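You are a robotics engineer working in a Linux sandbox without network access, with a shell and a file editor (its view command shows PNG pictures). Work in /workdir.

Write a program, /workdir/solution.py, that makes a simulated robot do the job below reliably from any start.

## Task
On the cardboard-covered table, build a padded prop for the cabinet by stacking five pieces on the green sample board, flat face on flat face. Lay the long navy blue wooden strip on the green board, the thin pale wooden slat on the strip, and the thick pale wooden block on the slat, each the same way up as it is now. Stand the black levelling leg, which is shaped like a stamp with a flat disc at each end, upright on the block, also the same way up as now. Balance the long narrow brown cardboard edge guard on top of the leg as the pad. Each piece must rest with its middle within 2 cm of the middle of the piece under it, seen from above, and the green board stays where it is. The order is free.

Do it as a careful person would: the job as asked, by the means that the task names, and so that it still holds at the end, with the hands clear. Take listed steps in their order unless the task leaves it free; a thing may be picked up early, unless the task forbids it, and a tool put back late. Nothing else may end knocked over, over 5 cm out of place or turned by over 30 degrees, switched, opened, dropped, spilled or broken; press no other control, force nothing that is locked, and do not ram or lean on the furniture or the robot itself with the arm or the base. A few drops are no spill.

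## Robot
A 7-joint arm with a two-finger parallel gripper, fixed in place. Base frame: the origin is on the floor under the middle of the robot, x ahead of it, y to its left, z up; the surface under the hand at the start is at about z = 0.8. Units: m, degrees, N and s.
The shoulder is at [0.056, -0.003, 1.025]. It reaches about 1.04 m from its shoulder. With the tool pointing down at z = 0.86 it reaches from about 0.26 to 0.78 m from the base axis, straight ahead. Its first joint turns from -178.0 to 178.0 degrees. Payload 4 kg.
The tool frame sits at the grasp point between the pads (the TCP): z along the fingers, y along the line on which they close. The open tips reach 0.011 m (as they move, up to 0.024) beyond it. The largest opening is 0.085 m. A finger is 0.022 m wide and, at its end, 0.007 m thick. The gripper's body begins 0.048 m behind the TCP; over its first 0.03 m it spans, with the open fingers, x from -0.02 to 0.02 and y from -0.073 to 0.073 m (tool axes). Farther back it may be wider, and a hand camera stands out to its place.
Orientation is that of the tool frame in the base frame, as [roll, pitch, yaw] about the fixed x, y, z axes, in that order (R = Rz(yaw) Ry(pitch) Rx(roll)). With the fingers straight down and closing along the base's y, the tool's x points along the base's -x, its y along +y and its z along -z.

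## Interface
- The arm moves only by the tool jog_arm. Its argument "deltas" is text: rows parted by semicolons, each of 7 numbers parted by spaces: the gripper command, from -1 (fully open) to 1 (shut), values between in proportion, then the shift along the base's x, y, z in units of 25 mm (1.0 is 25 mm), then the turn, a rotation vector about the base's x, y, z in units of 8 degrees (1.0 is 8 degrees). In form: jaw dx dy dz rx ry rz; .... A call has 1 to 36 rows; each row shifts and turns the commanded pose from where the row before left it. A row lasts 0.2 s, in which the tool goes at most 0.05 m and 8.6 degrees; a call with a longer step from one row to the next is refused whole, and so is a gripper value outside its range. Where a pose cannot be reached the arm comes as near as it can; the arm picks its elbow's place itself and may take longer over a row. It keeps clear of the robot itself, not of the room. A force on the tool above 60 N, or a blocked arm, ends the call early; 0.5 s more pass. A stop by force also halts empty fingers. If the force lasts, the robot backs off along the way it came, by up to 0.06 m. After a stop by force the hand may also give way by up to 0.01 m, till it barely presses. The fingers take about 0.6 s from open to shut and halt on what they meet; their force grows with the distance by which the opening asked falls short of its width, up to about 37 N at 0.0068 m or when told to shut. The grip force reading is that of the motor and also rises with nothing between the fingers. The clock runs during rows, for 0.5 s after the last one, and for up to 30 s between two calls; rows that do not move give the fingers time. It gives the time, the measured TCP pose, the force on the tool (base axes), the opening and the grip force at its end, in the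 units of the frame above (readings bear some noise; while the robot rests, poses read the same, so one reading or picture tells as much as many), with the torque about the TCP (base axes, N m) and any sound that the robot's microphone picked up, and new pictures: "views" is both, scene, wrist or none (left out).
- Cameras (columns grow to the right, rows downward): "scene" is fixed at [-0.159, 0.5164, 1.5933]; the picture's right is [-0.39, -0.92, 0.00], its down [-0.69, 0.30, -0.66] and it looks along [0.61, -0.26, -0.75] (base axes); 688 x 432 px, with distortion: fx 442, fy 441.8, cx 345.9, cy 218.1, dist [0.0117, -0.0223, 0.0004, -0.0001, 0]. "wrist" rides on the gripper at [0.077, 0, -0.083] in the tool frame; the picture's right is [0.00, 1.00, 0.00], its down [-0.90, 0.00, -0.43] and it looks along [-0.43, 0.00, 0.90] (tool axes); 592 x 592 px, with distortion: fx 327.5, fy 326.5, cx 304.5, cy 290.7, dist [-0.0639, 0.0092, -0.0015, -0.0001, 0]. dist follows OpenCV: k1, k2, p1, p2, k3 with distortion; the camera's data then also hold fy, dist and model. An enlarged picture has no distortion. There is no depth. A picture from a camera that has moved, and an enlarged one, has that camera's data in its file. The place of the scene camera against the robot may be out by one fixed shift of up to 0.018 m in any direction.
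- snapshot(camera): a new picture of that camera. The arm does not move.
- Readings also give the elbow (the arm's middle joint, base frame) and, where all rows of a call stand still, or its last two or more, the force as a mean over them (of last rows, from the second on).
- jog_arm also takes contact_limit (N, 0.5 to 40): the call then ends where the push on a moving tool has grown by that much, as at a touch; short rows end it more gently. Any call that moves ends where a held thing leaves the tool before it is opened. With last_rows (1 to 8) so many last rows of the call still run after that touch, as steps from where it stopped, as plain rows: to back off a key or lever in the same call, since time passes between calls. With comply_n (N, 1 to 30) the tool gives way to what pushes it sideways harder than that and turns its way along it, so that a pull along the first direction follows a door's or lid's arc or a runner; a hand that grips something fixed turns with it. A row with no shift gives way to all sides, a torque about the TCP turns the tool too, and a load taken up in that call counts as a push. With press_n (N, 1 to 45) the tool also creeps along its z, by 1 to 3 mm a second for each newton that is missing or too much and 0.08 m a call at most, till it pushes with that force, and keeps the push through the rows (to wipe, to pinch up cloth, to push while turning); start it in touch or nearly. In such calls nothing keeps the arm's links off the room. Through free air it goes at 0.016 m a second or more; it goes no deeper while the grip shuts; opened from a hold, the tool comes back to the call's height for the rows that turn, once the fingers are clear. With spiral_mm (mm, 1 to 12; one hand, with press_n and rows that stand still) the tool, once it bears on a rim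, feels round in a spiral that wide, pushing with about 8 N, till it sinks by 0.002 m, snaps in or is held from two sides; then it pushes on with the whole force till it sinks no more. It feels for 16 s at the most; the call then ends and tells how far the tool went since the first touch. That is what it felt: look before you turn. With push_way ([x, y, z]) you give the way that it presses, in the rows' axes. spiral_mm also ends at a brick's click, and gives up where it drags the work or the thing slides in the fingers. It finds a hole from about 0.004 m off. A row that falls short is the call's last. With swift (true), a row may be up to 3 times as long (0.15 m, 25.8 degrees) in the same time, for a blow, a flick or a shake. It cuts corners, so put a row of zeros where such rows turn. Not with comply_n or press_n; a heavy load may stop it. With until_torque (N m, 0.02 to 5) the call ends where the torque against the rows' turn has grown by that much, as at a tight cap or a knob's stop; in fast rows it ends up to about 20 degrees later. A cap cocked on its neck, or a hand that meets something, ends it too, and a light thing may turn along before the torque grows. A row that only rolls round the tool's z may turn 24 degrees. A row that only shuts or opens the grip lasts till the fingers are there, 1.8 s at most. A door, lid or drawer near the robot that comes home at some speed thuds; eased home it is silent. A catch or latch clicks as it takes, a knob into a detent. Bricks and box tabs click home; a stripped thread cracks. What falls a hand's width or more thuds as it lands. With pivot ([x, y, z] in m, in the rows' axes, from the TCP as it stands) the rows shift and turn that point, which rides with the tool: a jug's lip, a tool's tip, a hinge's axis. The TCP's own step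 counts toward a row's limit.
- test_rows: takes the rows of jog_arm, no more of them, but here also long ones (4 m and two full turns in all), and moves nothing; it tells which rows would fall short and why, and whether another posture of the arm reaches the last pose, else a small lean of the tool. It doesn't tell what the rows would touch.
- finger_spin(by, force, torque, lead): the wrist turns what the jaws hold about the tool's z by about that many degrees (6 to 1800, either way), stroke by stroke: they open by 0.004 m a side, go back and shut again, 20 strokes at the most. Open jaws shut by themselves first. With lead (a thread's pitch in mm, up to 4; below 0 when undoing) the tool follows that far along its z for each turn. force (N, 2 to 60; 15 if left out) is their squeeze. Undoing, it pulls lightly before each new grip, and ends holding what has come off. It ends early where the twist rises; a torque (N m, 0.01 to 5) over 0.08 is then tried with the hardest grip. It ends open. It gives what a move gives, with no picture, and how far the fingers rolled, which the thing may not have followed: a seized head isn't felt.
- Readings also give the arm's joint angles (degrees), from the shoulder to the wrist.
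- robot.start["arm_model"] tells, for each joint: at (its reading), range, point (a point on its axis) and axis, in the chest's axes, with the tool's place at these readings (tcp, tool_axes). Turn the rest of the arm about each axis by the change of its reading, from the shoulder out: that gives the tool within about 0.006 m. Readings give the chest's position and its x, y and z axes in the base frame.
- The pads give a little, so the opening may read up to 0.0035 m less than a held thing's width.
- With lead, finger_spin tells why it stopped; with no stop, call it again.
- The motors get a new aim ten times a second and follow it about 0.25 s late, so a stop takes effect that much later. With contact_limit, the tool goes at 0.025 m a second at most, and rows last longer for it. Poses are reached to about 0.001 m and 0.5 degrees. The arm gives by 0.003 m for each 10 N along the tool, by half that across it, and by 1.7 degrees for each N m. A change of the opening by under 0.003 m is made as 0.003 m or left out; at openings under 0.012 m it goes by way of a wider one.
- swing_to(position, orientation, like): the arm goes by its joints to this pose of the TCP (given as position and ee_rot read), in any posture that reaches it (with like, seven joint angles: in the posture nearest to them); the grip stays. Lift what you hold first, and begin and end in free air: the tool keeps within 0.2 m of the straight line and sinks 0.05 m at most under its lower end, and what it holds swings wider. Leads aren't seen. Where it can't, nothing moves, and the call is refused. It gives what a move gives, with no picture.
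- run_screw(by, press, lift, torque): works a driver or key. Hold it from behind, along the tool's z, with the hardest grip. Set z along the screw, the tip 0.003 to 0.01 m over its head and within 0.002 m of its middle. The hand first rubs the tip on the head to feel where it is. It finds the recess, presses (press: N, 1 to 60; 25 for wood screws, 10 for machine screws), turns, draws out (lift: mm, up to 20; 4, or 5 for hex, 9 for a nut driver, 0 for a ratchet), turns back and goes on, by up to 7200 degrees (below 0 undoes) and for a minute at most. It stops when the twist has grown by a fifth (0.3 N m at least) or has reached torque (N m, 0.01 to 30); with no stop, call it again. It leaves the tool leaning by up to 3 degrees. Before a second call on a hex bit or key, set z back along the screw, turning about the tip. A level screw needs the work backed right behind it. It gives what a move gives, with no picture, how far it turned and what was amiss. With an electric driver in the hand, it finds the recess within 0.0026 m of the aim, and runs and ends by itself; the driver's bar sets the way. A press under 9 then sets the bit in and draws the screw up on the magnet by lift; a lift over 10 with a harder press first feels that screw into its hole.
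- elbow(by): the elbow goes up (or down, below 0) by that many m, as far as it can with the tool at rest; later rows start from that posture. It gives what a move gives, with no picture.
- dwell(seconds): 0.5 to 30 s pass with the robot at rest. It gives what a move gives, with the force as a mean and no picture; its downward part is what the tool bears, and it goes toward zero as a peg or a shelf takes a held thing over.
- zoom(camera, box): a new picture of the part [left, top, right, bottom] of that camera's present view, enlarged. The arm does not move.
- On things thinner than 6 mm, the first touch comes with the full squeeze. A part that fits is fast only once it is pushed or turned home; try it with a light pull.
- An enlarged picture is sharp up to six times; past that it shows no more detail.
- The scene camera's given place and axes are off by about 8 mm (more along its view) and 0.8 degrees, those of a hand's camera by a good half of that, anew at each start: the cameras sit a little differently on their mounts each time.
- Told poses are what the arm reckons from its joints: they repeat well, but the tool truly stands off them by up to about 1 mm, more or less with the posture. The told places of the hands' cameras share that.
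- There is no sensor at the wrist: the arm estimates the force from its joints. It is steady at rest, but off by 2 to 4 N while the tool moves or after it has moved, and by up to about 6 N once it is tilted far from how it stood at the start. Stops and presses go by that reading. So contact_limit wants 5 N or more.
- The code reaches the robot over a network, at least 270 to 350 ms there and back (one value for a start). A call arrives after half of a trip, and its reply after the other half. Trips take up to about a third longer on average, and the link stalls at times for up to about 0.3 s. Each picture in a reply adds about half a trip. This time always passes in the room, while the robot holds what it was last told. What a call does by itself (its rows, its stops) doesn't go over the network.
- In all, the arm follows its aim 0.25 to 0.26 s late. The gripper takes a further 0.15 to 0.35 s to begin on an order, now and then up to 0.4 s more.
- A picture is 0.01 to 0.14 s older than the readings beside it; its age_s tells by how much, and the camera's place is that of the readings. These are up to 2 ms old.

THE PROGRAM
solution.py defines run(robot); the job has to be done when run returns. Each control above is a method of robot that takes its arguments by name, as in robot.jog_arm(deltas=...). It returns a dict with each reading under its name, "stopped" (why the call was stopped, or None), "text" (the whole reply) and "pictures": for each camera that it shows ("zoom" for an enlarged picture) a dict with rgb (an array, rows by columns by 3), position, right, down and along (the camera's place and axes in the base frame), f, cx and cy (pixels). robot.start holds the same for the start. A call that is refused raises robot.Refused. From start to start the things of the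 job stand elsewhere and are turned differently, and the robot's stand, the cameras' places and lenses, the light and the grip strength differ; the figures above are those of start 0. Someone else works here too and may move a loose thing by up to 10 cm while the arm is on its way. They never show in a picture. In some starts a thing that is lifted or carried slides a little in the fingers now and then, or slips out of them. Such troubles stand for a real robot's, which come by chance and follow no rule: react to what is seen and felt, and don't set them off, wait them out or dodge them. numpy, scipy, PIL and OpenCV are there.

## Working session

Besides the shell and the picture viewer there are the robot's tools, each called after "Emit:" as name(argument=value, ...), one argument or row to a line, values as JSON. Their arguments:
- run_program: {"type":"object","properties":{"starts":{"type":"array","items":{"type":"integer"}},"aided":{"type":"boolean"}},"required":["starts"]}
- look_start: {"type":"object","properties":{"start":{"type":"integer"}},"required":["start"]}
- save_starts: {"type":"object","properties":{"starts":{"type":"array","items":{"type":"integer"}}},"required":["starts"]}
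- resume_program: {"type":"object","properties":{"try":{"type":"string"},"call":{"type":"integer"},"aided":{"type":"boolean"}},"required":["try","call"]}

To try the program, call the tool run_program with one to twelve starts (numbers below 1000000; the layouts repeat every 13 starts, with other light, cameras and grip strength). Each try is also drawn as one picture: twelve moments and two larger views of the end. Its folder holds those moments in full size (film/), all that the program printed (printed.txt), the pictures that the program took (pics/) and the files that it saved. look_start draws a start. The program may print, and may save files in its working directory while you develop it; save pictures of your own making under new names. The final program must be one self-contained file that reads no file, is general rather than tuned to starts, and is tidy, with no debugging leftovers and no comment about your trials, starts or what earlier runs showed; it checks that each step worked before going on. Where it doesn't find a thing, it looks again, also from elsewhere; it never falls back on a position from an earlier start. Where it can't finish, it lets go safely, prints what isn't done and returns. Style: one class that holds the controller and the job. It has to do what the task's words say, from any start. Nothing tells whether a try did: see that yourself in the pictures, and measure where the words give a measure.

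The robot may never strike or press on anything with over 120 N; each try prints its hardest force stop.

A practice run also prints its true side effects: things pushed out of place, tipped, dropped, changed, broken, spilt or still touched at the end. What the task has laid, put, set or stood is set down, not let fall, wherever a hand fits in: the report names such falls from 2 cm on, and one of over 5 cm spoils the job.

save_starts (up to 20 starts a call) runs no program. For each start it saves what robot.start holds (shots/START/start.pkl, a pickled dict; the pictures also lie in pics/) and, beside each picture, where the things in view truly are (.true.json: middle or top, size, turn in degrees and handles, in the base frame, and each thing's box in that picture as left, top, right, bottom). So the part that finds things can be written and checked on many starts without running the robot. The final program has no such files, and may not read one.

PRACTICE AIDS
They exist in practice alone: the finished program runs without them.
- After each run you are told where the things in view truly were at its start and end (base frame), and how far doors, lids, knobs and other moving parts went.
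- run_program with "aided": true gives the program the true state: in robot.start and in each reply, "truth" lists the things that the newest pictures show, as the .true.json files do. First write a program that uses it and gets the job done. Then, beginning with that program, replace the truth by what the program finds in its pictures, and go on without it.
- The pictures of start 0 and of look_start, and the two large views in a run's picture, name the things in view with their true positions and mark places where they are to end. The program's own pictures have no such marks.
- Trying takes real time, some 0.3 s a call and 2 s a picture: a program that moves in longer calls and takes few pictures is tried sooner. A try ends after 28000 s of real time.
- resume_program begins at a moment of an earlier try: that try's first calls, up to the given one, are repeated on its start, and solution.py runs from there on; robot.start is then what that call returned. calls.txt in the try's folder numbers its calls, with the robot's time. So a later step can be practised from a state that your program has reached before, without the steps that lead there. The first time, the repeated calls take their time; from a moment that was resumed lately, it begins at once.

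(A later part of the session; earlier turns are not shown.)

```bash
cd /workdir && cat > cut.sh <<'EOF'
# cut.sh run from to : trace lines between two call numbers, shortened
awk -v a=$2 -v b=$3 '$1==a&&$2~/[a-z]/{p=1} $1==b&&$2~/[a-z]/{p=0} p' runs/$1/trace.txt | sed -e 's/np.float64//g' -e 's/the force on the tool changed.*/touch/' -e 's/; the commanded.*//' -e 's/, / /g' -e 's/  */ /g' | cut -c1-200
EOF
sh cut.sh 011_start5 60 82; echo; sh cut.sh 011_start20 71 120 | grep -v -e 'fit3 \(board\|strip\|slat\|block\)' -e tour
```

```text
60 pick/set_opening 183.4 [0.4345 0.4028 1.13] [-179.4 -66.0 43.5] J [59 2 10 125 -21 -14 17] F [-0.4 -2.3 0.8] 0.0851 0.1 
61 pick/move 186.4 [0.5245 0.5067 0.9134] [179.3 -66.3 44.6] J [52 43 3 115 -6 -45 1] F [-0.4 -3.0 0.8] 0.0851 0.0 PIC
 fit1 leg m0.96/0.99 s22/22 at [0.5925 0.5737 0.855 ] tilt 0.2 moved [-1.9 -0.9 0.3] err [-0.5 -0.3 -0. ] 0
62 pick/move 188.2 [0.5489 0.5313 0.8981] [179.3 -66.3 44.6] J [52 48 3 108 -6 -42 1] F [-0.5 -3.2 1.7] 0.0851 0.0 PIC
 fit1 leg m0.94/0.96 s23/25 at [0.5924 0.5739 0.8554] tilt 0.3 moved [-0. 0.2 0.4] err [-0.6 -0.1 0.4] 0
63 pick/move 189.7 [0.5496 0.5321 0.8981] [-179.4 -66.3 43.4] J [51 48 3 108 -6 -42 0] F [-0.2 -2.4 0.8] 0.0851 0.1 
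64 pick 193.8 [0.588 0.5695 0.8733] [-179.5 -66.2 44.0] J [50 54 2 97 -5 -37 0] F [-0.2 -3.1 1.3] 0.0851 0.1 
65 pick/set_opening 196.4 [0.588 0.5696 0.8738] [-179.4 -66.3 44.0] J [50 54 2 97 -5 -37 0] F [-0.1 -2.9 1.3] 0.0361 27.9 PIC
 held1 True leg m0.96/1.00 s11/11 at [0.5921 0.574 0.855 ] tilt 0.2 moved [-0.3 0. -0.4] err [-0.9 0. -0. ] 0
66 carry/move 198.8 [0.5879 0.57 1.0108] [-179.4 -66.3 44.0] J [51 39 4 94 -6 -20 2] F [-0.2 -1.8 0.1] 0.0361 27.9 PIC
 held1 True leg m0.90/0.97 s11/11 at [0.5918 0.5743 0.9921] tilt 0.3 moved [-0.2 -0.1 0.1] err [-0.2 -0.7 0.1] 0
67 carry/move 204.0 [0.3353 0.3164 1.0094] [-179.5 -65.8 -18.6] J [92 30 4 112 -119 -78 37] F [-0.5 -1.9 -2.2] 0.0353 26.6 PIC
 held1 True leg m0.95/1.00 s10/10 at [0.3413 0.3145 0.9896] tilt 0.2 moved [ 0.6 -0.5 -1. ] err [ 0.3 -0.5 -1.4] 0
 fit1 block m0.67/0.82 s7/7 at [0.3245 0.2994 0.8808] tilt 0.0 moved [-3.2 -1.3 0. ] err [-3.5 -1.6 0.8] 0
68 carry/move 205.5 [0.3231 0.3025 1.0103] [-179.8 -66.1 -21.3] J [93 31 4 112 -122 -81 36] F [0.1 -1.6 -2.2] 0.0353 25.7 PIC
 held1 True leg m0.95/1.00 s10/10 at [0.3291 0.3001 0.9905] tilt 0.2 moved [ 0.1 -0.1 0. ] err [ 0.1 0.1 -0.5] 0
69 lower/move 207.0 [0.3215 0.3027 1.0068] [-179.8 -66.1 -21.2] J [93 31 4 113 -122 -81 35] F [-0.7 -2.4 -1.0] 0.0353 25.4 
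70 lower 212.3 [0.3219 0.3042 0.9798] [-179.7 -66.0 -21.9] J [93 35 4 113 -122 -79 31] F [0.6 -2.8 -0.1] 0.0353 25.0 stopped in row 22: touch
71 let_go/set_opening 214.2 [0.3219 0.3042 0.9799] [-179.4 -65.8 -22.1] J [93 34 4 113 -122 -79 31] F [-0.5 -3.0 -1.3] 0.0851 0.0 
72 move 216.0 [0.244 0.3348 1.018] [-179.0 -65.5 -22.1] J [100 33 0 104 -129 -91 35] F [-0.9 -2.3 -1.1] 0.0851 0.0 stopped in row 5: the arm was blocked (arm near the robot's body)
PRINT Looking again: the arm was stopped: stopped in row 5: the arm was blocked (arm near the robot's body)
73 clear_hand 217.6 [0.235 0.3383 1.0223] [-179.1 -65.6 -22.1] J [100 33 -2 103 -129 -93 35] F [-0.2 -2.9 -0.3] 0.0851 0.1 stopped in row 3: the arm was blocked (arm near the robot's body)
74 take_stock/tour/swing/rise 219.5 [0.2671 0.3995 1.1308] [-179.1 -65.4 -22.2] J [95 31 -1 83 -124 -103 56] F [-0.3 -2.5 -1.1] 0.0851 0.0 
REFUSED take_stock/tour/swing it found no way there; nothing moved
REFUSED take_stock/tour/swing it found no way there; nothing moved
REFUSED take_stock/tour/swing it found no way there; nothing moved
75 take_stock/tour/swing 234.6 [0.119 0.4555 1.19] [-179.9 -7.5 62.4] J [83 16 -2 62 3 95 -22] F [-0.9 1.5 -0.1] 0.0851 0.0 
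76 take_stock/tour/swing/move 238.7 [0.1068 0.3668 1.1895] [179.9 -8.0 62.8] J [25 12 -76 77 16 94 -34] F [-0.6 1.8 0.9] 0.0851 0.0 
77 take_stock/tour 240.2 [0.1075 0.3679 1.1905] [179.9 -8.0 62.9] J [25 12 -75 76 16 94 -34] F [-0.3 1.4 1.2] 0.0851 0.1 PIC
78 take_stock/tour 242.7 [0.2304 0.3276 1.1895] [-179.8 -7.6 62.4] J [0 13 -80 77 15 93 -14] F [-0.2 1.7 0.7] 0.0851 0.1 PIC
79 take_stock/tour 245.2 [0.3321 0.2507 1.1904] [179.9 -7.7 62.7] J [-22 17 -85 76 17 94 3] F [-1.2 2.0 0.4] 0.0851 0.0 PIC
 fit3 leg m0.95/0.97 s67/68 at [0.328 0.3026 0.9612] tilt 0.1 moved [ 0.3 1.9 -0.6] err [1. 0.6 0.2] 0
 fit3 block m0.73/0.77 s39/51 at [0.3284 0.3017 0.8805] tilt 0.0 moved [ 0.8 0.9 -0.3] err [0.4 0.7 0.5] 0
 fit3 slat m0.99/0.99 s67/67 at [0.3278 0.3038 0.8412] tilt 0.0 moved [ 0.2 1.2 -0.1] err [-0.2 0.8 1.2] 90
 fit3 strip m0.67/0.77 s81/83 at [0.3277 0.3036 0.8214] tilt 0.0 moved [0.8 0.8 0.1] err [0.7 0.6 0.4] 0
 fit3 guard m0.93/0.99 s33/35 at [0.4358 0.4713 0.8129] tilt 0.0 moved [0.4 0.5 0.8] err [ 0.8 1.3 -0.1] 0
 fit3 board m0.46/0.57 s8/17 at [0.3275 0.3032 0.8055] tilt 0.1 moved [1.2 1. 0.7] err [ 1.5 1.2 -0.5] 0
PLAN guard: guard(r0.60 yaw52 lean24 > r0.40 yaw52 lean24 z1.012 up0.03 c0.7/0.8)
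80 pick/swing 250.9 [0.3568 0.3649 1.1395] [-179.7 0.0 103.1] J [51 22 1 61 0 97 53] F [-0.1 0.8 0.3] 0.0851 0.1 
81 pick/set_opening 252.7 [0.3567 0.3646 1.1396] [179.9 -0.3 103.0] J [51 22 1 62 0 96 53] F [-0.1 1.1 0.3] 0.054 0.1 

71 pick/swing/rise 218.4 [0.2616 0.4027 1.1307] [-179.8 -66.1 -14.1] J [91 28 -12 89 -118 -102 54] F [-0.3 -2.5 1.2] 0.0848 0.2 
72 pick/swing 229.5 [0.3507 0.3689 1.1398] [179.8 -0.3 102.9] J [53 22 2 62 -1 96 52] F [0.0 1.1 -0.6] 0.0848 0.0 
73 pick/set_opening 231.2 [0.3505 0.3691 1.1399] [179.7 0.2 102.9] J [53 22 2 62 -1 96 52] F [-0.5 0.4 -0.5] 0.054 0.0 
74 pick/move 234.0 [0.4058 0.413 0.9248] [-179.3 -12.2 102.9] J [42 33 -3 86 -11 56 64] F [0.5 1.6 -0.9] 0.054 0.1 PIC
 fit1 guard m0.95/1.00 s10/10 at [0.3996 0.4355 0.812 ] tilt 0.2 moved [-0.3 -0.5 0.8] err [ 0.6 0.5 -1. ] 0
75 pick/move 235.9 [0.4027 0.4239 0.8677] [-179.7 -12.2 103.0] J [43 38 -4 89 -11 47 65] F [1.6 1.1 -1.4] 0.054 0.1 PIC
 fit1 guard m0.00/0.00 s0/0 at [0.3996 0.4355 0.812 ] tilt 0.2 moved [0. 0. 0.] err [-41.4 54.5 -1. ] 0
76 pick/move 237.5 [0.4028 0.4241 0.8678] [-179.8 -11.7 103.0] J [43 38 -3 89 -11 48 64] F [1.3 0.8 -1.9] 0.054 0.0 
77 pick 240.0 [0.4014 0.428 0.8477] [179.8 -12.3 103.1] J [43 40 -4 90 -11 44 64] F [-0.1 -0.2 0.1] 0.054 0.0 stopped in row 8: touch
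PRINT Looking again: the fingers met something on the way to the guard.
78 clear_hand 242.5 [0.4046 0.4137 0.9165] [179.8 -12.3 103.1] J [41 33 -4 87 -10 53 64] F [0.8 1.1 -4.5] 0.054 0.0 
 fit3 leg m0.98/0.99 s80/81 at [0.3125 0.2935 0.9605] tilt 0.1 moved [ 1.1 0.7 -0.4] err [ 0.5 0.5 -0.5] 0
 fit3 guard m0.00/0.00 s0/47 at [0.3996 0.4355 0.812 ] tilt 0.2 moved [0. 0. 0.] err [-41.4 54.5 -1. ] 0
 fit3 guard m0.00/0.00 s0/47 at [0.3996 0.4355 0.812 ] tilt 0.2 moved [0. 0. 0.] err [-41.4 54.5 -1. ] 0
 fit3 guard m0.92/0.99 s51/55 at [0.4414 0.3821 0.8129] tilt 0.1 moved [-1.9 -0.6 -2.2] err [ 0.4 1.1 -0.1] 0
 fit3 guard m0.13/0.80 s7/53 at [0.4357 0.4048 0.8133] tilt 0.1 moved [ 0.4 -9.9 -1.7] err [-5.3 23.8 0.3] 0
 fit3 guard m0.05/0.79 s2/49 at [0.4468 0.3594 0.8135] tilt 0.1 moved [-0.4 8.7 -1.6] err [ 5.8 -21.6 0.5] 0
PLAN guard: guard(r0.53 yaw60 lean36 > r0.38 yaw54 lean36 z1.012 up0.03 c0.1/0.3)
84 pick/swing 260.7 [0.3987 0.3269 1.14] [-180.0 0.3 103.7] J [43 22 -1 61 1 97 59] F [0.5 -0.3 -1.4] 0.0848 0.0 
85 pick/set_opening 262.6 [0.3987 0.3266 1.1399] [-179.9 0.2 104.1] J [43 22 -2 61 1 96 60] F [0.7 -0.3 -1.5] 0.054 0.0 
86 pick/move 265.4 [0.4574 0.3131 0.9098] [180.0 -36.0 103.3] J [9 34 -12 100 -39 50 111] F [-0.1 1.0 -0.5] 0.054 0.1 PIC
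 fit1 guard m0.95/1.00 s10/10 at [0.4411 0.3817 0.8128] tilt 0.1 moved [-0.3 -0.4 -0.1] err [ 0.1 0.7 -0.2] 0
87 pick/move 267.5 [0.4499 0.3479 0.8617] [179.9 -36.0 104.4] J [12 40 -14 101 -41 42 113] F [1.0 -0.4 0.9] 0.054 0.1 PIC
 fit1 guard m0.88/1.00 s4/4 at [0.4416 0.3808 0.8134] tilt 0.1 moved [ 0.4 -0.9 0.5] err [ 0.6 -0.2 0.4] 0
88 pick/move 269.0 [0.4504 0.3471 0.8617] [179.9 -36.0 103.7] J [12 40 -15 101 -42 42 113] F [1.0 0.6 -0.1] 0.054 0.1 
89 pick 272.1 [0.4437 0.3687 0.8301] [-180.0 -36.0 104.2] J [14 44 -16 101 -43 37 114] F [1.5 0.4 1.9] 0.054 0.1 
90 pick/set_opening 273.8 [0.4438 0.3686 0.8303] [-180.0 -36.0 104.2] J [13 44 -16 101 -43 37 114] F [1.6 0.2 1.8] 0.026 38.7 PIC
 held1 True guard m0.87/1.00 s3/3 at [0.4398 0.3868 0.8074] tilt 0.3 moved [-1. 6.2 -6. ] err [-1.2 5.8 -5.6] 0
91 carry/move 277.1 [0.444 0.3688 1.0705] [179.9 -36.0 104.2] J [16 24 -11 83 -33 68 89] F [0.2 0.2 -2.9] 0.026 39.0 PIC
 held1 True guard m0.50/0.92 s2/3 at [0.4399 0.3888 1.0456] tilt 0.2 moved [-0.1 1.8 -2. ] err [-1.1 7.8 -7.4] 0
PLAN guard: guard(r0.53 yaw60 lean36 > r0.37 yaw55 lean36 z1.012 up0.03 c0.1/0.3)
92 carry/move 278.8 [0.4439 0.3685 1.1002] [-180.0 -36.0 104.2] J [17 23 -11 79 -32 73 86] F [1.1 2.1 -2.5] 0.026 39.2 PIC
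 held15 False guard m0.00/0.76 s0/3 at [0.4398 0.3885 1.0753] tilt 0.2 moved [0. 0. 0.] err [-1.2 7.5 -7.7] 0
93 carry/move 281.4 [0.3159 0.2733 1.101] [179.8 -35.7 102.2] J [8 2 -11 106 -37 72 96] F [1.9 0.3 -1.4] 0.026 38.4 PIC
 held1 True guard m0.87/0.99 s3/3 at [0.3124 0.2938 1.0756] tilt 0.2 moved [-0.2 0.5 -0.4] err [-0.6 7.8 -8.4] 0
94 lower/move 283.0 [0.3159 0.2729 1.0748] [-180.0 -35.8 102.2] J [8 3 -11 110 -38 68 99] F [0.7 0.1 -0.3] 0.026 38.7 
95 lower 288.6 [0.3166 0.2735 1.0422] [-179.9 -36.1 102.2] J [8 5 -11 114 -40 63 103] F [-0.2 1.1 3.4] 0.026 38.9 
PRINT Looking again: there is nothing under the guard.
96 clear_hand 289.9 [0.3162 0.273 1.0699] [179.9 -35.8 102.3] J [8 3 -11 110 -38 68 99] F [1.0 0.3 -3.5] 0.026 38.8 
97 clear_hand 292.6 [0.4447 0.3699 1.0705] [-179.9 -36.0 104.1] J [18 24 -10 82 -34 69 89] F [0.6 -0.6 -0.8] 0.026 38.9 
98 clear_hand 295.4 [0.444 0.369 0.8884] [-179.8 -36.0 103.6] J [15 37 -13 99 -41 44 108] F [2.6 1.2 0.7] 0.026 39.1 
99 clear_hand 303.0 [0.445 0.3693 0.8302] [-179.9 -36.1 103.6] J [14 44 -16 101 -43 37 114] F [0.6 1.3 -0.2] 0.026 39.3 stopped in row 33: touch
100 clear_hand/let_go/set_opening 304.6 [0.445 0.3694 0.8302] [-179.9 -36.1 103.6] J [14 44 -16 101 -43 37 114] F [0.6 1.5 -0.1] 0.0549 0.0 
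101 clear_hand 306.9 [0.454 0.3292 0.8866] [-179.9 -36.0 103.6] J [9 37 -15 100 -39 46 111] F [1.2 0.2 -2.6] 0.0549 0.1 
 fit3 leg m0.98/0.99 s77/78 at [0.3128 0.2932 0.9606] tilt 0.1 moved [ 0.3 -0.3 0.1] err [ 0.8 1.2 -0.4] 0
 fit3 guard m0.92/0.99 s45/48 at [0.4435 0.3841 0.807 ] tilt 0.4 moved [ 2.7 -5.7 2. ] err [ 1.5 2.1 -6. ] 0
PLAN guard: guard(r0.54 yaw60 lean36 > r0.38 yaw54 lean36 z1.012 up0.03 c0.1/0.3)
107 pick/swing 325.5 [0.3981 0.3269 1.1397] [179.9 0.0 103.3] J [44 22 0 62 0 96 59] F [0.7 -2.4 -0.7] 0.0852 0.0 
108 pick/set_opening 327.2 [0.3981 0.3266 1.1397] [179.9 0.0 103.5] J [44 22 0 62 0 96 60] F [0.8 -1.4 -0.7] 0.0543 0.2 
109 pick/move 330.3 [0.4594 0.3149 0.9039] [179.5 -36.2 103.9] J [8 35 -13 100 -39 49 112] F [0.3 1.5 -0.1] 0.0543 0.0 PIC
 fit1 guard m0.58/0.95 s6/10 at [0.4432 0.3803 0.8066] tilt 0.4 moved [-0.3 -3.8 -0.4] err [ 1.2 -1.7 -6.4] 0
110 pick/move 332.2 [0.4519 0.3462 0.8551] [-179.9 -36.5 103.5] J [11 41 -16 101 -42 41 114] F [1.4 -0.4 -0.2] 0.0543 0.0 PIC
 fit1 guard m0.87/1.00 s3/3 at [0.4413 0.3879 0.8065] tilt 0.4 moved [-2. 7.5 -0.1] err [-0.7 5.9 -6.5] 0
111 pick/move 333.7 [0.4494 0.3529 0.8555] [179.3 -36.1 103.9] J [12 41 -16 101 -42 40 114] F [0.7 0.1 -0.3] 0.0543 0.2 PIC
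 fit1 guard m0.87/1.00 s3/3 at [0.4414 0.3877 0.8065] tilt 0.4 moved [ 0.1 -0.2 0. ] err [-0.6 5.7 -6.5] 0
112 pick/move 335.3 [0.4497 0.353 0.8542] [-179.9 -36.5 103.4] J [11 41 -16 101 -42 40 113] F [0.8 0.3 0.0] 0.0543 0.0 
113 pick 338.4 [0.4435 0.3761 0.8229] [179.5 -36.1 103.8] J [14 45 -17 101 -44 34 115] F [-0.1 -0.5 3.0] 0.0543 0.0 
114 pick/set_opening 340.1 [0.4424 0.3757 0.8257] [179.9 -36.2 103.7] J [14 45 -17 101 -43 35 114] F [-2.1 -1.4 5.4] 0.026 38.7 PIC
 held1 True guard m0.87/1.00 s3/3 at [0.4397 0.3898 0.805 ] tilt 0.2 moved [ 0. 2.5 -1.5] err [-1.3 7.8 -8. ] 0
115 carry/move 343.4 [0.4436 0.3762 1.0684] [179.7 -36.2 103.7] J [18 24 -10 83 -34 67 88] F [1.1 0.0 -1.8] 0.026 38.9 PIC
 held15 False guard m0.37/0.91 s1/3 at [0.4409 0.3903 1.0477] tilt 0.4 moved [0. 0. 0.] err [-1.1 7.3 -8.3] 0
116 carry/move 346.2 [0.3151 0.2785 1.0702] [179.9 -36.3 102.4] J [9 3 -10 110 -39 67 99] F [1.3 0.7 -0.9] 0.026 39.4 PIC
 held1 True guard m0.87/1.00 s3/3 at [0.3129 0.293 1.0494] tilt 0.3 moved [ 0.2 0.4 -0.1] err [-1.1 8. -8.6] 0
117 lower/move 347.7 [0.3152 0.2788 1.0701] [179.7 -35.8 102.0] J [9 3 -10 110 -38 67 98] F [0.7 0.7 -1.1] 0.026 38.8 
118 lower 353.4 [0.315 0.279 1.0374] [-179.8 -36.1 101.9] J [9 6 -11 114 -40 62 103] F [1.1 0.6 4.4] 0.026 39.2 
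PRINT Looking again: there is nothing under the guard.
119 clear_hand 354.7 [0.3146 0.2791 1.0703] [-179.7 -36.0 101.8] J [9 3 -10 110 -39 67 98] F [1.2 0.7 -2.6] 0.026 39.1 
```

```bash
cd /workdir && ls && wc -l src/*.py && cat src/a_geom.py src/b_view.py
```

```text
aided1.py
ba.py
build.sh
cal.pkl
cal2.pkl
cam.py
cs.py
cut.sh
data.py
dbg_tail.py
kin.py
lg.py
mont.py
off.py
ov.py
pics
prep.py
probe.py
runs
shots
sol.py
solution.py
src
src_v1
start0
t1.py
t10.py
t11.py
t12.py
t2.py
t3.py
t4.py
t5.py
t6.py
t7.py
t8.py
t9.py
tr.py
v
  291 src/a_geom.py
  123 src/b_view.py
  167 src/c_fit.py
   44 src/d_room.py
   57 src/e_arm.py
  630 src/f_job.py
 1312 total
"""Stacks strip, slat, block, levelling leg and edge guard on the green sample board.

The hand camera finds each piece by colour and measures it by fitting its known
outline. Grips and paths are chosen by reach and clearance, and every step is
checked by sight or touch before the next one begins.
"""
from contextlib import suppress
from functools import lru_cache
from itertools import product
from types import SimpleNamespace

import cv2
import numpy as np
from scipy import ndimage
from scipy.optimize import least_squares
from scipy.spatial.transform import Rotation

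UP = np.array([0.0, 0.0, 1.0])


# ---------------------------------------------------------------- poses (4 x 4)

def turn(axis, degrees):
    """Rotation matrix about the axis 'x', 'y' or 'z'."""
    return rotation(np.eye(3)["xyz".index(axis)] * np.radians(degrees))


def rotation(vector):
    return cv2.Rodrigues(np.asarray(vector, float))[0]


def rotation_vector(matrix):
    return Rotation.from_matrix(matrix).as_rotvec()


def pose(axes=np.eye(3), place=(0, 0, 0)):
    result = np.eye(4)
    result[:3, :3], result[:3, 3] = axes, place
    return result


def shifted(frame, shift):
    return pose(frame[:3, :3], frame[:3, 3] + shift)


def at_height(frame, height):
    return shifted(frame, UP * (height - frame[2, 3]))


def to_outer(frame, points):
    return points @ frame[:3, :3].T + frame[:3, 3]


def to_inner(frame, points):
    return (points - frame[:3, 3]) @ frame[:3, :3]


def unit(vectors):
    return vectors / (np.linalg.norm(vectors, axis=-1, keepdims=True) + 1e-12)


def wrap(degrees, period=360):
    return (degrees + period / 2) % period - period / 2


def heading(vector):
    return np.degrees(np.arctan2(vector[1], vector[0]))


def direction(degrees):
    return turn("z", degrees)[:, 0]


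def gap(first, second):
    """Distance between the origins of two poses, seen from above."""
    return np.linalg.norm(first[:2, 3] - second[:2, 3])


def difference(start, end):
    """The shift, and the turn as a rotation vector, that lead from one pose to another."""
    return (end - start)[:3, 3], rotation_vector(end[:3, :3] @ start[:3, :3].T)


def apart(first, second):
    """Distance (m) and angle (degrees) between two poses."""
    shift, swing = difference(first, second)
    return np.linalg.norm(shift), np.degrees(np.linalg.norm(swing))


def path(start, end, step, ease=False):
    """Poses from `start` (left out) to `end`, at most `step` and 7.5 degrees apart."""
    distance, angle = apart(start, end)
    count = int(max(distance / step, angle / 7.5) * (1.5 if ease else 1)) + 1
    shares = np.arange(1, count + 1) / count
    shift, swing = difference(start, end)
    return [pose(rotation(s * swing) @ start[:3, :3], start[:3, 3] + s * shift)
            for s in (shares ** 2 * (3 - 2 * shares) if ease else shares)]


def tool_pose(reading):
    axes = Rotation.from_euler("xyz", reading["ee_rot"], degrees=True).as_matrix()
    return pose(axes, reading["position"])


def tool_axes(yaw, lean):
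    """Fingers down, camera on the side `yaw`, fingertips leaning towards that side."""
    return turn("z", yaw) @ turn("y", -lean) @ np.diag([1.0, -1.0, -1.0])


# ---------------------------------------------------------------- solids

def prism(outline, low, high):
    """Convex upright prism: corners, face planes, and edges with their two faces."""
    outline = np.asarray(outline, float)
    n = len(outline)
    side = np.roll(outline, -1, 0) - outline
    normals = np.vstack([unit(np.c_[side[:, 1], -side[:, 0], np.zeros(n)]), -UP, UP])
    corners = np.r_[np.c_[outline, np.full(n, low)], np.c_[outline, np.full(n, high)]]
    edges = []
    for i in range(n):
        j = (i + 1) % n
        edges += [(i, j, i, n), (n + i, n + j, i, n + 1), (j, n + j, i, j)]
    heights = corners @ normals.T
    on_face = heights > heights.max(0) - 1e-9
    return SimpleNamespace(corners=corners, normals=normals, offsets=heights.max(0),
                           middles=on_face.T @ corners / on_face.sum(0)[:, None],
                           edges=np.array(edges))


def box(x, y, z):
    (x0, x1), (y0, y1) = sorted(x), sorted(y)
    return prism([(x0, y0), (x1, y0), (x1, y1), (x0, y1)], *z)


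def cylinder(radius, low, high):
    return prism([radius * direction(a)[:2] for a in range(0, 360, 20)], low, high)


def distance_to(parts, points):
    """Signed distance from a solid (a lower bound off its corners)."""
    return np.min([(points @ p.normals.T - p.offsets).max(-1) for p in parts], 0)


def first_hit(parts, origin, rays):
    """How many ray lengths from the origin each ray meets the solid (inf if never)."""
    hit = np.full(len(rays), np.inf)
    for part in parts:
        rate = rays @ part.normals.T + 1e-12
        reach = (part.offsets - part.normals @ origin) / rate
        enter = np.where(rate < 0, reach, 0).max(1)
        leave = np.where(rate > 0, reach, np.inf).min(1)
        hit = np.where(enter < leave, np.minimum(hit, enter), hit)
    return hit


def edge_points(parts, step):
    """Points along all edges of a solid."""
    points = []
    for part in parts:
        for a, b in part.corners[part.edges[:, :2]]:
            points.append(np.linspace(a, b, int(np.linalg.norm(b - a) / step) + 2))
    return np.unique(np.vstack(points).round(4), axis=0)


def make_piece(size, colour, spread, parts=None, bare_faces=(), fallen=()):
    """`bare_faces` lack the piece's colour; `fallen` are the other ways in which it can lie."""
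    half = np.array(size) / 2
    parts = parts or [box(*zip(-half, half))]
    return SimpleNamespace(size=size, parts=parts, points=edge_points(parts, 0.015),
                           colour=np.array(colour), spread=np.array(spread),
                           bare_faces=list(bare_faces), stances=[np.eye(3), *fallen])


# From the bottom of the stack up. A piece's frame lies in its middle, x along it and
# z up. Colours are log brightness, log red/green and log blue/green against the table.
PIECES = {
    "board": make_piece((0.12, 0.09, 0.012), (-0.5, -0.07, -0.135), (0.6, 0.045, 0.06)),
    "strip": make_piece((0.18, 0.076, 0.019), (-1.35, -0.1, 0.2), (0.5, 0.11, 0.14),
                        bare_faces=[1, 3]),
    "slat": make_piece((0.13, 0.06, 0.019), (-0.1, 0.10, -0.17), (0.65, 0.055, 0.08)),
    "block": make_piece((0.09, 0.044, 0.06), (-0.35, 0.165, -0.28), (0.7, 0.06, 0.08),
                        fallen=[turn("y", 90), turn("y", -90), turn("x", 90)]),
    "leg": make_piece((0.072, 0.072, 0.102), (-1.35, 0.015, -0.01), (0.55, 0.07, 0.08), [
        cylinder(0.036, -0.051, -0.044), cylinder(0.017, -0.044, -0.001),
        cylinder(0.020, -0.001, 0.045), cylinder(0.030, 0.045, 0.051)], fallen=[turn("y", 93.6)]),
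    "guard": make_piece((0.27, 0.028, 0.026), (-0.65, 0.28, -0.34), (0.7, 0.075, 0.11)),
}
ORDER = list(PIECES)


def bottom(name, frame):
    return to_outer(frame, PIECES[name].points)[:, 2].min()


def top(name, frame):
    return to_outer(frame, PIECES[name].points)[:, 2].max()


def resting(name, axes, place, level):
    """Pose of a piece with these axes that rests at `level` over `place`."""
    return pose(axes, (*place[:2], level - bottom(name, pose(axes))))


# ---------------------------------------------------------------- the hand

FULL_OPENING = 0.085


def tip_reach(opening):
    """How far the fingertips stand beyond the TCP; the fingers move on an arc."""
    return np.sqrt(0.0571 ** 2 - (opening / 2 - 0.005) ** 2) - 0.032


def gripper(opening):
    """Fingers, knuckles, links and palm in the tool frame."""
    half, tip = opening / 2, tip_reach(opening)
    parts = [box((-0.02, 0.02), (-0.04, 0.04), (-0.1, -0.055))]
    for s in (1, -1):
        parts += [
            box((-0.011, 0.011), (s * half, s * (half + 0.008)), (tip - 0.04, tip)),
            box((-0.011, 0.011), (s * half, s * (half + 0.015)), (tip - 0.04, tip - 0.012)),
            box((-0.015, 0.015), (s * half, s * (half + 0.032)), (tip - 0.058, tip - 0.037)),
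            box((-0.02, 0.02), (s * min(half, 0.03), s * 0.073), (-0.1, tip - 0.056))]
    return parts


WRIST_POINTS = edge_points([
    cylinder(0.046, -0.31, -0.095), box((-0.056, -0.03), (-0.017, 0.017), (-0.122, -0.082)),
    box((0.03, 0.097), (-0.02, 0.02), (-0.117, -0.083)),
    box((0.03, 0.078), (-0.046, 0.046), (-0.172, -0.132))], 0.025)


@lru_cache
def hand_points(opening):
    """Points on the fingertips, and on the rest of the hand."""
    points = np.vstack([edge_points(gripper(opening), 0.012), WRIST_POINTS])
    tips = points[:, 2] > tip_reach(opening) - 0.03
    return points[tips], points[~tips]


def backed(tool, distance):
    return shifted(tool, -distance * tool[:3, 2])


def grips(name, frame):
    """Ways to hold a piece: the tool's pose, the width between the pads, and a cost."""
    middle, options = frame[:3, 3], []
    if name == "leg":
        axis = frame[:3, 2]
        if axis[2] > 0.7:
            ways = [(direction(heading(middle) + a), abs(a) / 45) for a in range(-75, 76, 15)]
            leans = [(66, 0), (58, 0), (74, 0)]
        else:
            ways = [(-UP, 0)]
            leans = [(lean, flip) for lean in (58, 66, 74, 80, 92, 104, 116) for flip in (0, 180)]
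        for (way, cost), (lean, flip) in product(ways, leans):
            across = unit(np.cross(axis, way))
            axes = np.c_[np.cross(across, axis), across, axis] @ tool_axes(0, lean) @ turn("z", flip)
            options.append((backed(pose(axes, middle + 0.016 * axis), 0.006), 0.04,
                            cost + abs(lean - 66) / 20))
        return options
    size, upright = PIECES[name].size, np.abs(frame[2, :3]).argmax()
    down = -np.sign(frame[2, upright]) * frame[:3, upright]
    best_lean = 36 if name == "guard" else 0  # so that the camera sees the guard's far end
    for closing, sign, lean in product(range(3), (1, -1), (0, 12, 24, 36, 45, -15, -30, -45)):
        if closing == upright or size[closing] > FULL_OPENING - 0.006:
            continue
        across = sign * frame[:3, closing]
        axes = np.c_[np.cross(across, down), across, down] @ turn("y", lean)
        cos, corner = np.cos(np.radians(lean)), 0.011 * abs(np.sin(np.radians(lean)))
        depth = min((size[upright] / 2 - 0.003 - corner) / cos,
                    0.034 - (size[upright] / 2 + corner / 2) / cos)
        options.append((backed(pose(axes, middle), tip_reach(size[closing]) - depth),
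                        size[closing], abs(lean - best_lean) / 18))
    return options



def slipped_grips(name, grip):
    """What a grip may have become by a slip. The leg slides down until its top disc bears on
    the fingers, and then pivots until that lies flat; the others pivot and slide freely."""
    if name != "leg":
        return [shifted(grip @ pose(turn("y", pivot)), drop * UP)
                for pivot, drop in product(range(-36, 37, 12), (0, 0.012))]
    options, short = [], -grip[:2, 3] @ grip[:2, 2] / (grip[:2, 2] @ grip[:2, 2])
    for share in (1, 0.75, 0.5, 0.25, 0):
        pivot = -share * np.degrees(np.arcsin(grip[2, 2])) * np.sign(grip[2, 0])
        axes = grip[:3, :3] @ turn("y", pivot)
        height = 0.045 - (0.011 + 0.024 * abs(axes[2, 2])) / abs(axes[2, 0])
        options.append(backed(pose(axes, height * UP), short))
    return options

# ---------------------------------------------------------------- pictures

def make_view(reading, mount):
    """A hand-camera picture with its camera model and a mask of what the hand hides."""
    picture, tool = reading["pictures"]["wrist"], tool_pose(reading)
    lens = np.array([[picture["f"], 0, picture["cx"]],
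                     [0, picture.get("fy", picture["f"]), picture["cy"]], [0, 0, 1.0]])
    told = pose(np.column_stack([picture[k] for k in ("right", "down", "along")]),
                picture["position"])
    light = np.log(cv2.GaussianBlur(picture["rgb"].astype(np.float32), (0, 0), 0.7) + 12)
    red, green, blue = cv2.split(light)
    view = SimpleNamespace(
        rgb=picture["rgb"], raw=cv2.merge([green, red - green, blue - green]), colour=None,
        lens=lens, dist=np.array(picture.get("dist", np.zeros(5)), float),
        told=told, camera=told @ mount, tool=tool)
    rows, columns = green.shape
    coarse = np.stack(np.meshgrid(np.arange(1.5, columns, 4), np.arange(1.5, rows, 4)), -1)
    view.coarse_rays = rays_of(view, coarse.reshape(-1, 2)).reshape(*coarse.shape[:2], 3)
    view.free = 1 - covered(view, gripper(reading["grip_width"]), tool, 5)
    return view


def rays_of(view, pixels):
    """Rays through pixels, in the camera's frame."""
    flat = cv2.undistortPoints(np.asarray(pixels, float)[:, None], view.lens, view.dist)[:, 0]
    return np.c_[flat, np.ones(len(flat))]


def project(view, points):
    """Pixels of points in the base frame; far outside the picture where not in view."""
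    local = to_inner(view.camera, points)
    x, y = (local[..., i] / np.maximum(local[..., 2], 1e-6) for i in (0, 1))
    r2 = np.minimum(x * x + y * y, 3.0)
    k1, k2, p1, p2 = view.dist[:4]
    radial = 1 + r2 * (k1 + r2 * k2)
    u = x * radial + 2 * p1 * x * y + p2 * (r2 + 2 * x * x)
    v = y * radial + 2 * p2 * x * y + p1 * (r2 + 2 * y * y)
    pixels = np.stack([u, v], -1) * view.lens[[0, 1], [0, 1]] + view.lens[:2, 2]
    pixels[r2 >= 3.0] = -1000
    return pixels


def sample(image, pixels):
    """The image at an array of pixels with two leading axes; zero outside."""
    return cv2.remap(image, pixels.astype(np.float32), None, cv2.INTER_LINEAR)


def covered(view, parts, frame, margin):
    """Mask of the pixels that a solid covers, widened by `margin` coarse cells."""
    camera = np.linalg.inv(frame) @ view.camera
    hit = first_hit(parts, camera[:3, 3], view.coarse_rays.reshape(-1, 3) @ camera[:3, :3].T)
    mask = np.isfinite(hit).reshape(view.coarse_rays.shape[:2]).astype(np.float32)
    mask = cv2.dilate(mask, np.ones((margin, margin), np.uint8))
    return cv2.resize(mask, view.rgb.shape[1::-1], interpolation=cv2.INTER_NEAREST)


def table_tint(views):
    """Tint of the light, as the commonest chroma among the bright pixels."""
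    chroma = []
    for view in views:
        raw, free = view.raw[::4, ::4].reshape(-1, 3), view.free[::4, ::4].ravel() > 0
        raw = raw[free & (raw[:, 0] > 4.2) & (raw[:, 0] < 5.45)]
        chroma.append(raw[:, 1:])
    chroma = np.vstack(chroma)
    counts, a, b = np.histogram2d(*chroma.T, 60, [(-0.3, 0.3)] * 2)
    i, j = np.unravel_index(ndimage.gaussian_filter(counts, 1).argmax(), counts.shape)
    return np.median(chroma[np.abs(chroma - (a[i], b[j])).max(1) < 0.04], 0)


def balance(view, tint):
    """Sets the view's colours against the table's brightness and tint."""
    raw = view.raw[::4, ::4][view.free[::4, ::4] > 0]
    grey = raw[(np.abs(raw[:, 1:] - tint).max(1) < 0.05) & (raw[:, 0] > 4.2), 0]
    white = np.percentile(grey, 60) if len(grey) > 300 else 5.0
    view.colour = view.raw - np.array([white, *tint], np.float32)


def likeness(name, colour):
    """From 0 to 1: how much colours look like the piece."""
    piece = PIECES[name]
    off = (((colour - piece.colour) / piece.spread) ** 2).sum(-1)
    return (1 / (1 + (off / 1.5) ** 3)).astype(np.float32)


def calibrate(views, level):
    """Error of the camera's mount, and the table's height, from marks seen twice."""
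    sift, matcher = cv2.SIFT_create(1500, contrastThreshold=0.02), cv2.BFMatcher()
    marks, pairs = [], []
    for i, view in enumerate(views):
        keys, looks = sift.detectAndCompute(cv2.cvtColor(view.rgb, cv2.COLOR_RGB2GRAY),
                                            view.free.astype(np.uint8))
        if len(keys) < 10:
            continue
        rays = rays_of(view, [key.pt for key in keys])
        spots = on_level(view.told[:3, 3], rays @ view.told[:3, :3].T, level)
        for j, rays_j, looks_j, spots_j in marks:
            near = (np.linalg.norm(spots[:, None] - spots_j, axis=2) < 0.04).astype(np.uint8)
            for m in matcher.knnMatch(looks, looks_j, 2, mask=near):
                if len(m) == 2 and m[0].distance < min(250, 0.7 * m[1].distance):
                    pairs.append((i, j, rays[m[0].queryIdx], rays_j[m[0].trainIdx]))
        marks.append((i, rays, looks, spots))
    if len(pairs) < 60:
        return None
    first, second, rays_first, rays_second = map(np.array, zip(*pairs))
    told = np.array([view.told for view in views])

    def misfit(x):
        cameras = told @ pose(rotation(x[3:6]), x[:3])
        a, b = (on_level(cameras[i, :3, 3], np.einsum("nij,nj->ni", cameras[i, :3, :3], rays), x[6])
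                for i, rays in ((first, rays_first), (second, rays_second)))
        return np.r_[(a - b).ravel(), 0.1 * x[:3], 0.05 * x[3:6]]

    x = np.r_[np.zeros(6), level]
    for scale in (0.006, 0.002, 0.001):
        x = least_squares(misfit, x, loss="cauchy", f_scale=scale, x_scale=0.01).x
    return pose(rotation(x[3:6]), x[:3]), x[6]


def on_level(origin, rays, level):
    """Where rays meet a level plane, as x and y."""
    return origin[..., :2] + rays[..., :2] * ((level - origin[..., 2:]) / rays[..., 2:])
```

```bash
cd /workdir && cat src/c_fit.py
```

```text
# ---------------------------------------------------------------- finding and measuring

EDGE_ROUNDING = 0.0004


def outline(name, frame, view, others):
    """Points on the piece's outline that the view shows, and their outward normals."""
    piece = PIECES[name]
    eye = to_inner(frame, view.camera[:3, 3])
    points, normals = [], []
    for part in piece.parts:
        facing = part.normals @ eye > part.offsets
        facing[piece.bare_faces] = False
        a, b, f, g = part.edges[facing[part.edges[:, 2]] != facing[part.edges[:, 3]]].T
        start, along = part.corners[a], part.corners[b] - part.corners[a]
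        normal = unit(np.cross(along, start - eye))
        inward = part.middles[np.where(facing[f], f, g)] - start
        normal *= -np.sign((normal * inward).sum(1, keepdims=True))
        count = np.maximum(1, (np.linalg.norm(along, axis=1) / 0.004).astype(int))
        edge = np.repeat(np.arange(len(a)), count)
        share = (np.arange(len(edge)) - (np.cumsum(count) - count)[edge] + 0.5) / count[edge]
        point, normal = start[edge] + share[:, None] * along[edge], normal[edge]
        rest = [p for p in piece.parts if p is not part]
        bare = np.isinf(first_hit(rest, eye, point + 0.002 * normal - eye))
        points.append(point[bare])
        normals.append(normal[bare])
    points, normals = to_outer(frame, np.vstack(points)), np.vstack(normals) @ frame[:3, :3].T
    shown = np.ones(len(points), bool)
    for side in (-0.002, 0.001):
        shown &= in_sight(view, points + side * normals, others)
    return points[shown], normals[shown]


def in_sight(view, points, others):
    """Which points lie in the picture, hidden neither by the hand nor by other pieces."""
    if not len(points):
        return np.zeros(0, bool)
    seen = sample(view.free, project(view, points)[None])[0] > 0.99
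    nearest = 1 - 0.005 / np.linalg.norm(points - view.camera[:3, 3], axis=1)
    for name, frame in others.items():
        eye = to_inner(frame, view.camera[:3, 3])
        seen &= first_hit(PIECES[name].parts, eye, to_inner(frame, points) - eye) > nearest
    return seen


def find_edges(name, view, points, normals, reach):
    """For outline points: the distance out to the pictured edge (nan if there is none),
    and the size of a pixel there."""
    pixels = project(view, points)
    across = (project(view, points + 0.001 * normals) - pixels) / 0.001
    scale = np.linalg.norm(across, axis=1)
    span = np.clip(reach * scale, 2.5, 45)
    steps = np.arange(-int(span.max()) - 5, int(span.max()) + 6)
    lines = pixels[:, None] + steps[:, None] * unit(across)[:, None]
    colour = sample(view.colour, lines)
    like = ndimage.uniform_filter1d(likeness(name, colour), 3, axis=1)
    rgb = np.exp(colour[..., :1] + np.concatenate([0 * colour[..., :1], colour[..., 1:]], -1))
    change = rgb[:, 2:] - rgb[:, :-2]
    slope = np.linalg.norm(change - 0.6 * change.mean(-1, keepdims=True), axis=-1)
    before, here, after = slope[:, 2:-4], slope[:, 3:-3], slope[:, 4:-2]
    contrast = here / rgb[:, 4:-4].mean(-1)
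    steps = steps[4:-4]
    score = (contrast / (contrast + 0.08) * like[:, 1:-7] * (1 - 0.85 * like[:, 7:-1])
             * (1 - 0.5 * (steps / span[:, None]) ** 2)
             * ((here >= before) & (here > after) & (np.abs(steps) <= span[:, None])
                & (sample(view.free, lines)[:, 4:-4] > 0.99)))
    best = np.arange(len(points)), score.argmax(1)
    peak = 0.5 * (before - after)[best] / np.minimum((before - 2 * here + after)[best], -1e-6)
    offset = (steps[best[1]] + peak) / scale + EDGE_ROUNDING
    return np.where(score[best] > 0.1, offset, np.nan), 1 / scale


def fit(name, guess, views, others, freedom, reach=0.014, axes=np.eye(3)):
    """Fits the piece's outline to the views.

    `freedom` is how far the pose may stray from the guess: three shifts (m) along `axes`
    and three turns (degrees) about them. In the result, `overall` is the share of the
    visible outline that lies on pictured edges, and `match` is that share in the level
    direction where it is least. `visible` and `support` count the outline points that
    could, and that do, pin the piece down in its worst direction.
    """
    spread = np.r_[freedom[:3], np.radians(freedom[3:])]
    prior = np.kron(np.eye(2), axes.T) / spread[:, None]
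    frame = guess
    for span in (reach, reach, reach / 2, reach / 4, 0.002, 0.001):
        rows = []
        for view in views:
            points, normals = outline(name, frame, view, others)
            if len(points):
                offset, pixel = find_edges(name, view, points, normals, span)
                rows.append(np.c_[normals, np.cross(points - frame[:3, 3], normals), offset, pixel])
        if not rows:
            return SimpleNamespace(frame=guess, overall=0, match=0, support=0, visible=0)
        rows = np.vstack(rows)
        found = np.isfinite(rows[:, 6])
        slopes, offset, noise = rows[found, :6], rows[found, 6], 0.0005 + 0.6 * rows[found, 7]
        strayed = np.concatenate(difference(guess, frame))
        step = np.zeros(6)
        for tolerance in (span, span / 2, span / 4, span / 8, 0):
            left = (offset - slopes @ step) / np.maximum(tolerance, 1.5 * noise)
            weight = 0.1 / noise ** 2 / (1 + left ** 2)
            step = np.linalg.solve(slopes.T * weight @ slopes + prior.T @ prior,
                                   slopes.T @ (weight * offset) - prior.T @ prior @ strayed)
        frame = pose(rotation(step[3:]) @ frame[:3, :3], frame[:3, 3] + step[:3])
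    good = np.abs(offset - slopes @ step) < 2 * noise
    ways = np.array([direction(heading(frame[:3, 0]) + a) for a in range(0, 180, 30)])
    visible = ((rows[:, :3] @ ways.T) ** 2).sum(0)
    matched = ((slopes[good, :3] @ ways.T) ** 2).sum(0)
    return SimpleNamespace(frame=frame, overall=good.sum() / len(rows),
                           match=(matched / (visible + 0.5)).min(),
                           support=matched.min(), visible=visible.min())


def cross_shown(frame, views, others):
    """How much darker the middle of the block's top face is than the rest of that face, where
    the block bears a cross; nan if no view shows the face."""
    steps = np.arange(-0.016, 0.0161, 0.001)
    spots = np.dstack([*np.meshgrid(steps, steps), np.full((len(steps),) * 2, PIECES["block"].size[2] / 2)])
    middle, points = np.abs(spots[..., :2]).max(-1) < 0.007, to_outer(frame, spots)
    darkness = [np.nan]
    for view in views:
        facing = unit(view.camera[:3, 3] - frame[:3, 3]) @ frame[:3, 2] > 0.5
        if facing and in_sight(view, points.reshape(-1, 3), others).all():
            light = sample(view.colour, project(view, points))[..., 0]
            darkness.append(np.median(light) - np.percentile(light[middle], 5))
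    return np.fmax.reduce(darkness)


def candidates(name, views, axes, level, middle, radius, count=3):
    """Likely poses of a piece that rests at `level` with these axes, turned any way."""
    cell, piece = 0.004, PIECES[name]
    grid = np.stack(np.meshgrid(*[np.arange(-radius - 0.15, radius + 0.15, cell)] * 2,
                                indexing="ij"), -1) + middle[:2]
    half = int((max(piece.size) / 2 + 0.03) / cell)
    patch = np.stack(np.meshgrid(*[np.arange(-half, half + 1) * cell] * 2, indexing="ij"), -1)
    base = resting(name, axes, (0, 0), level)
    heights = [to_outer(base, part.corners).mean(0)[2] for part in piece.parts]
    heights = heights if np.ptp(heights) > 0.02 else [np.mean(heights)]
    slices = []
    for z in heights:
        total, seen = 0, 1e-6
        for view in views:
            pixels = project(view, np.dstack([grid, np.full(grid.shape[:2], z)]))
            free = sample(view.free, pixels)
            total = total + free * likeness(name, sample(view.colour, pixels))
            seen = seen + free
        slices.append((total / seen).astype(np.float32))
    yaws = [0] if len(heights) > 1 else np.arange(0, 360 if name == "leg" else 180, 6)
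    scores = np.zeros((len(yaws), *grid.shape[:2]), np.float32)
    for score, yaw in zip(scores, yaws):
        frame = pose(turn("z", yaw)) @ base
        for z, picture in zip(heights, slices):
            inside = distance_to(piece.parts, to_inner(
                frame, np.dstack([patch, np.full(patch.shape[:2], z)]))) < 0
            away = ndimage.distance_transform_edt(~inside) * cell
            ring = (away > 0.006) & (away < 0.022)
            score += cv2.filter2D(picture, -1, inside / inside.sum() - ring / ring.sum())
    best = scores.max(0) / len(heights) * (np.linalg.norm(grid - middle[:2], axis=2) < radius)
    found = []
    while len(found) < count and best.max() > 0.25:
        i = np.unravel_index(best.argmax(), best.shape)
        yaw = yaws[scores[:, i[0], i[1]].argmax()]
        found.append(resting(name, turn("z", yaw) @ axes, grid[i], level))
        best[np.linalg.norm(grid - grid[i], axis=2) < 0.03] = 0
    return found
```

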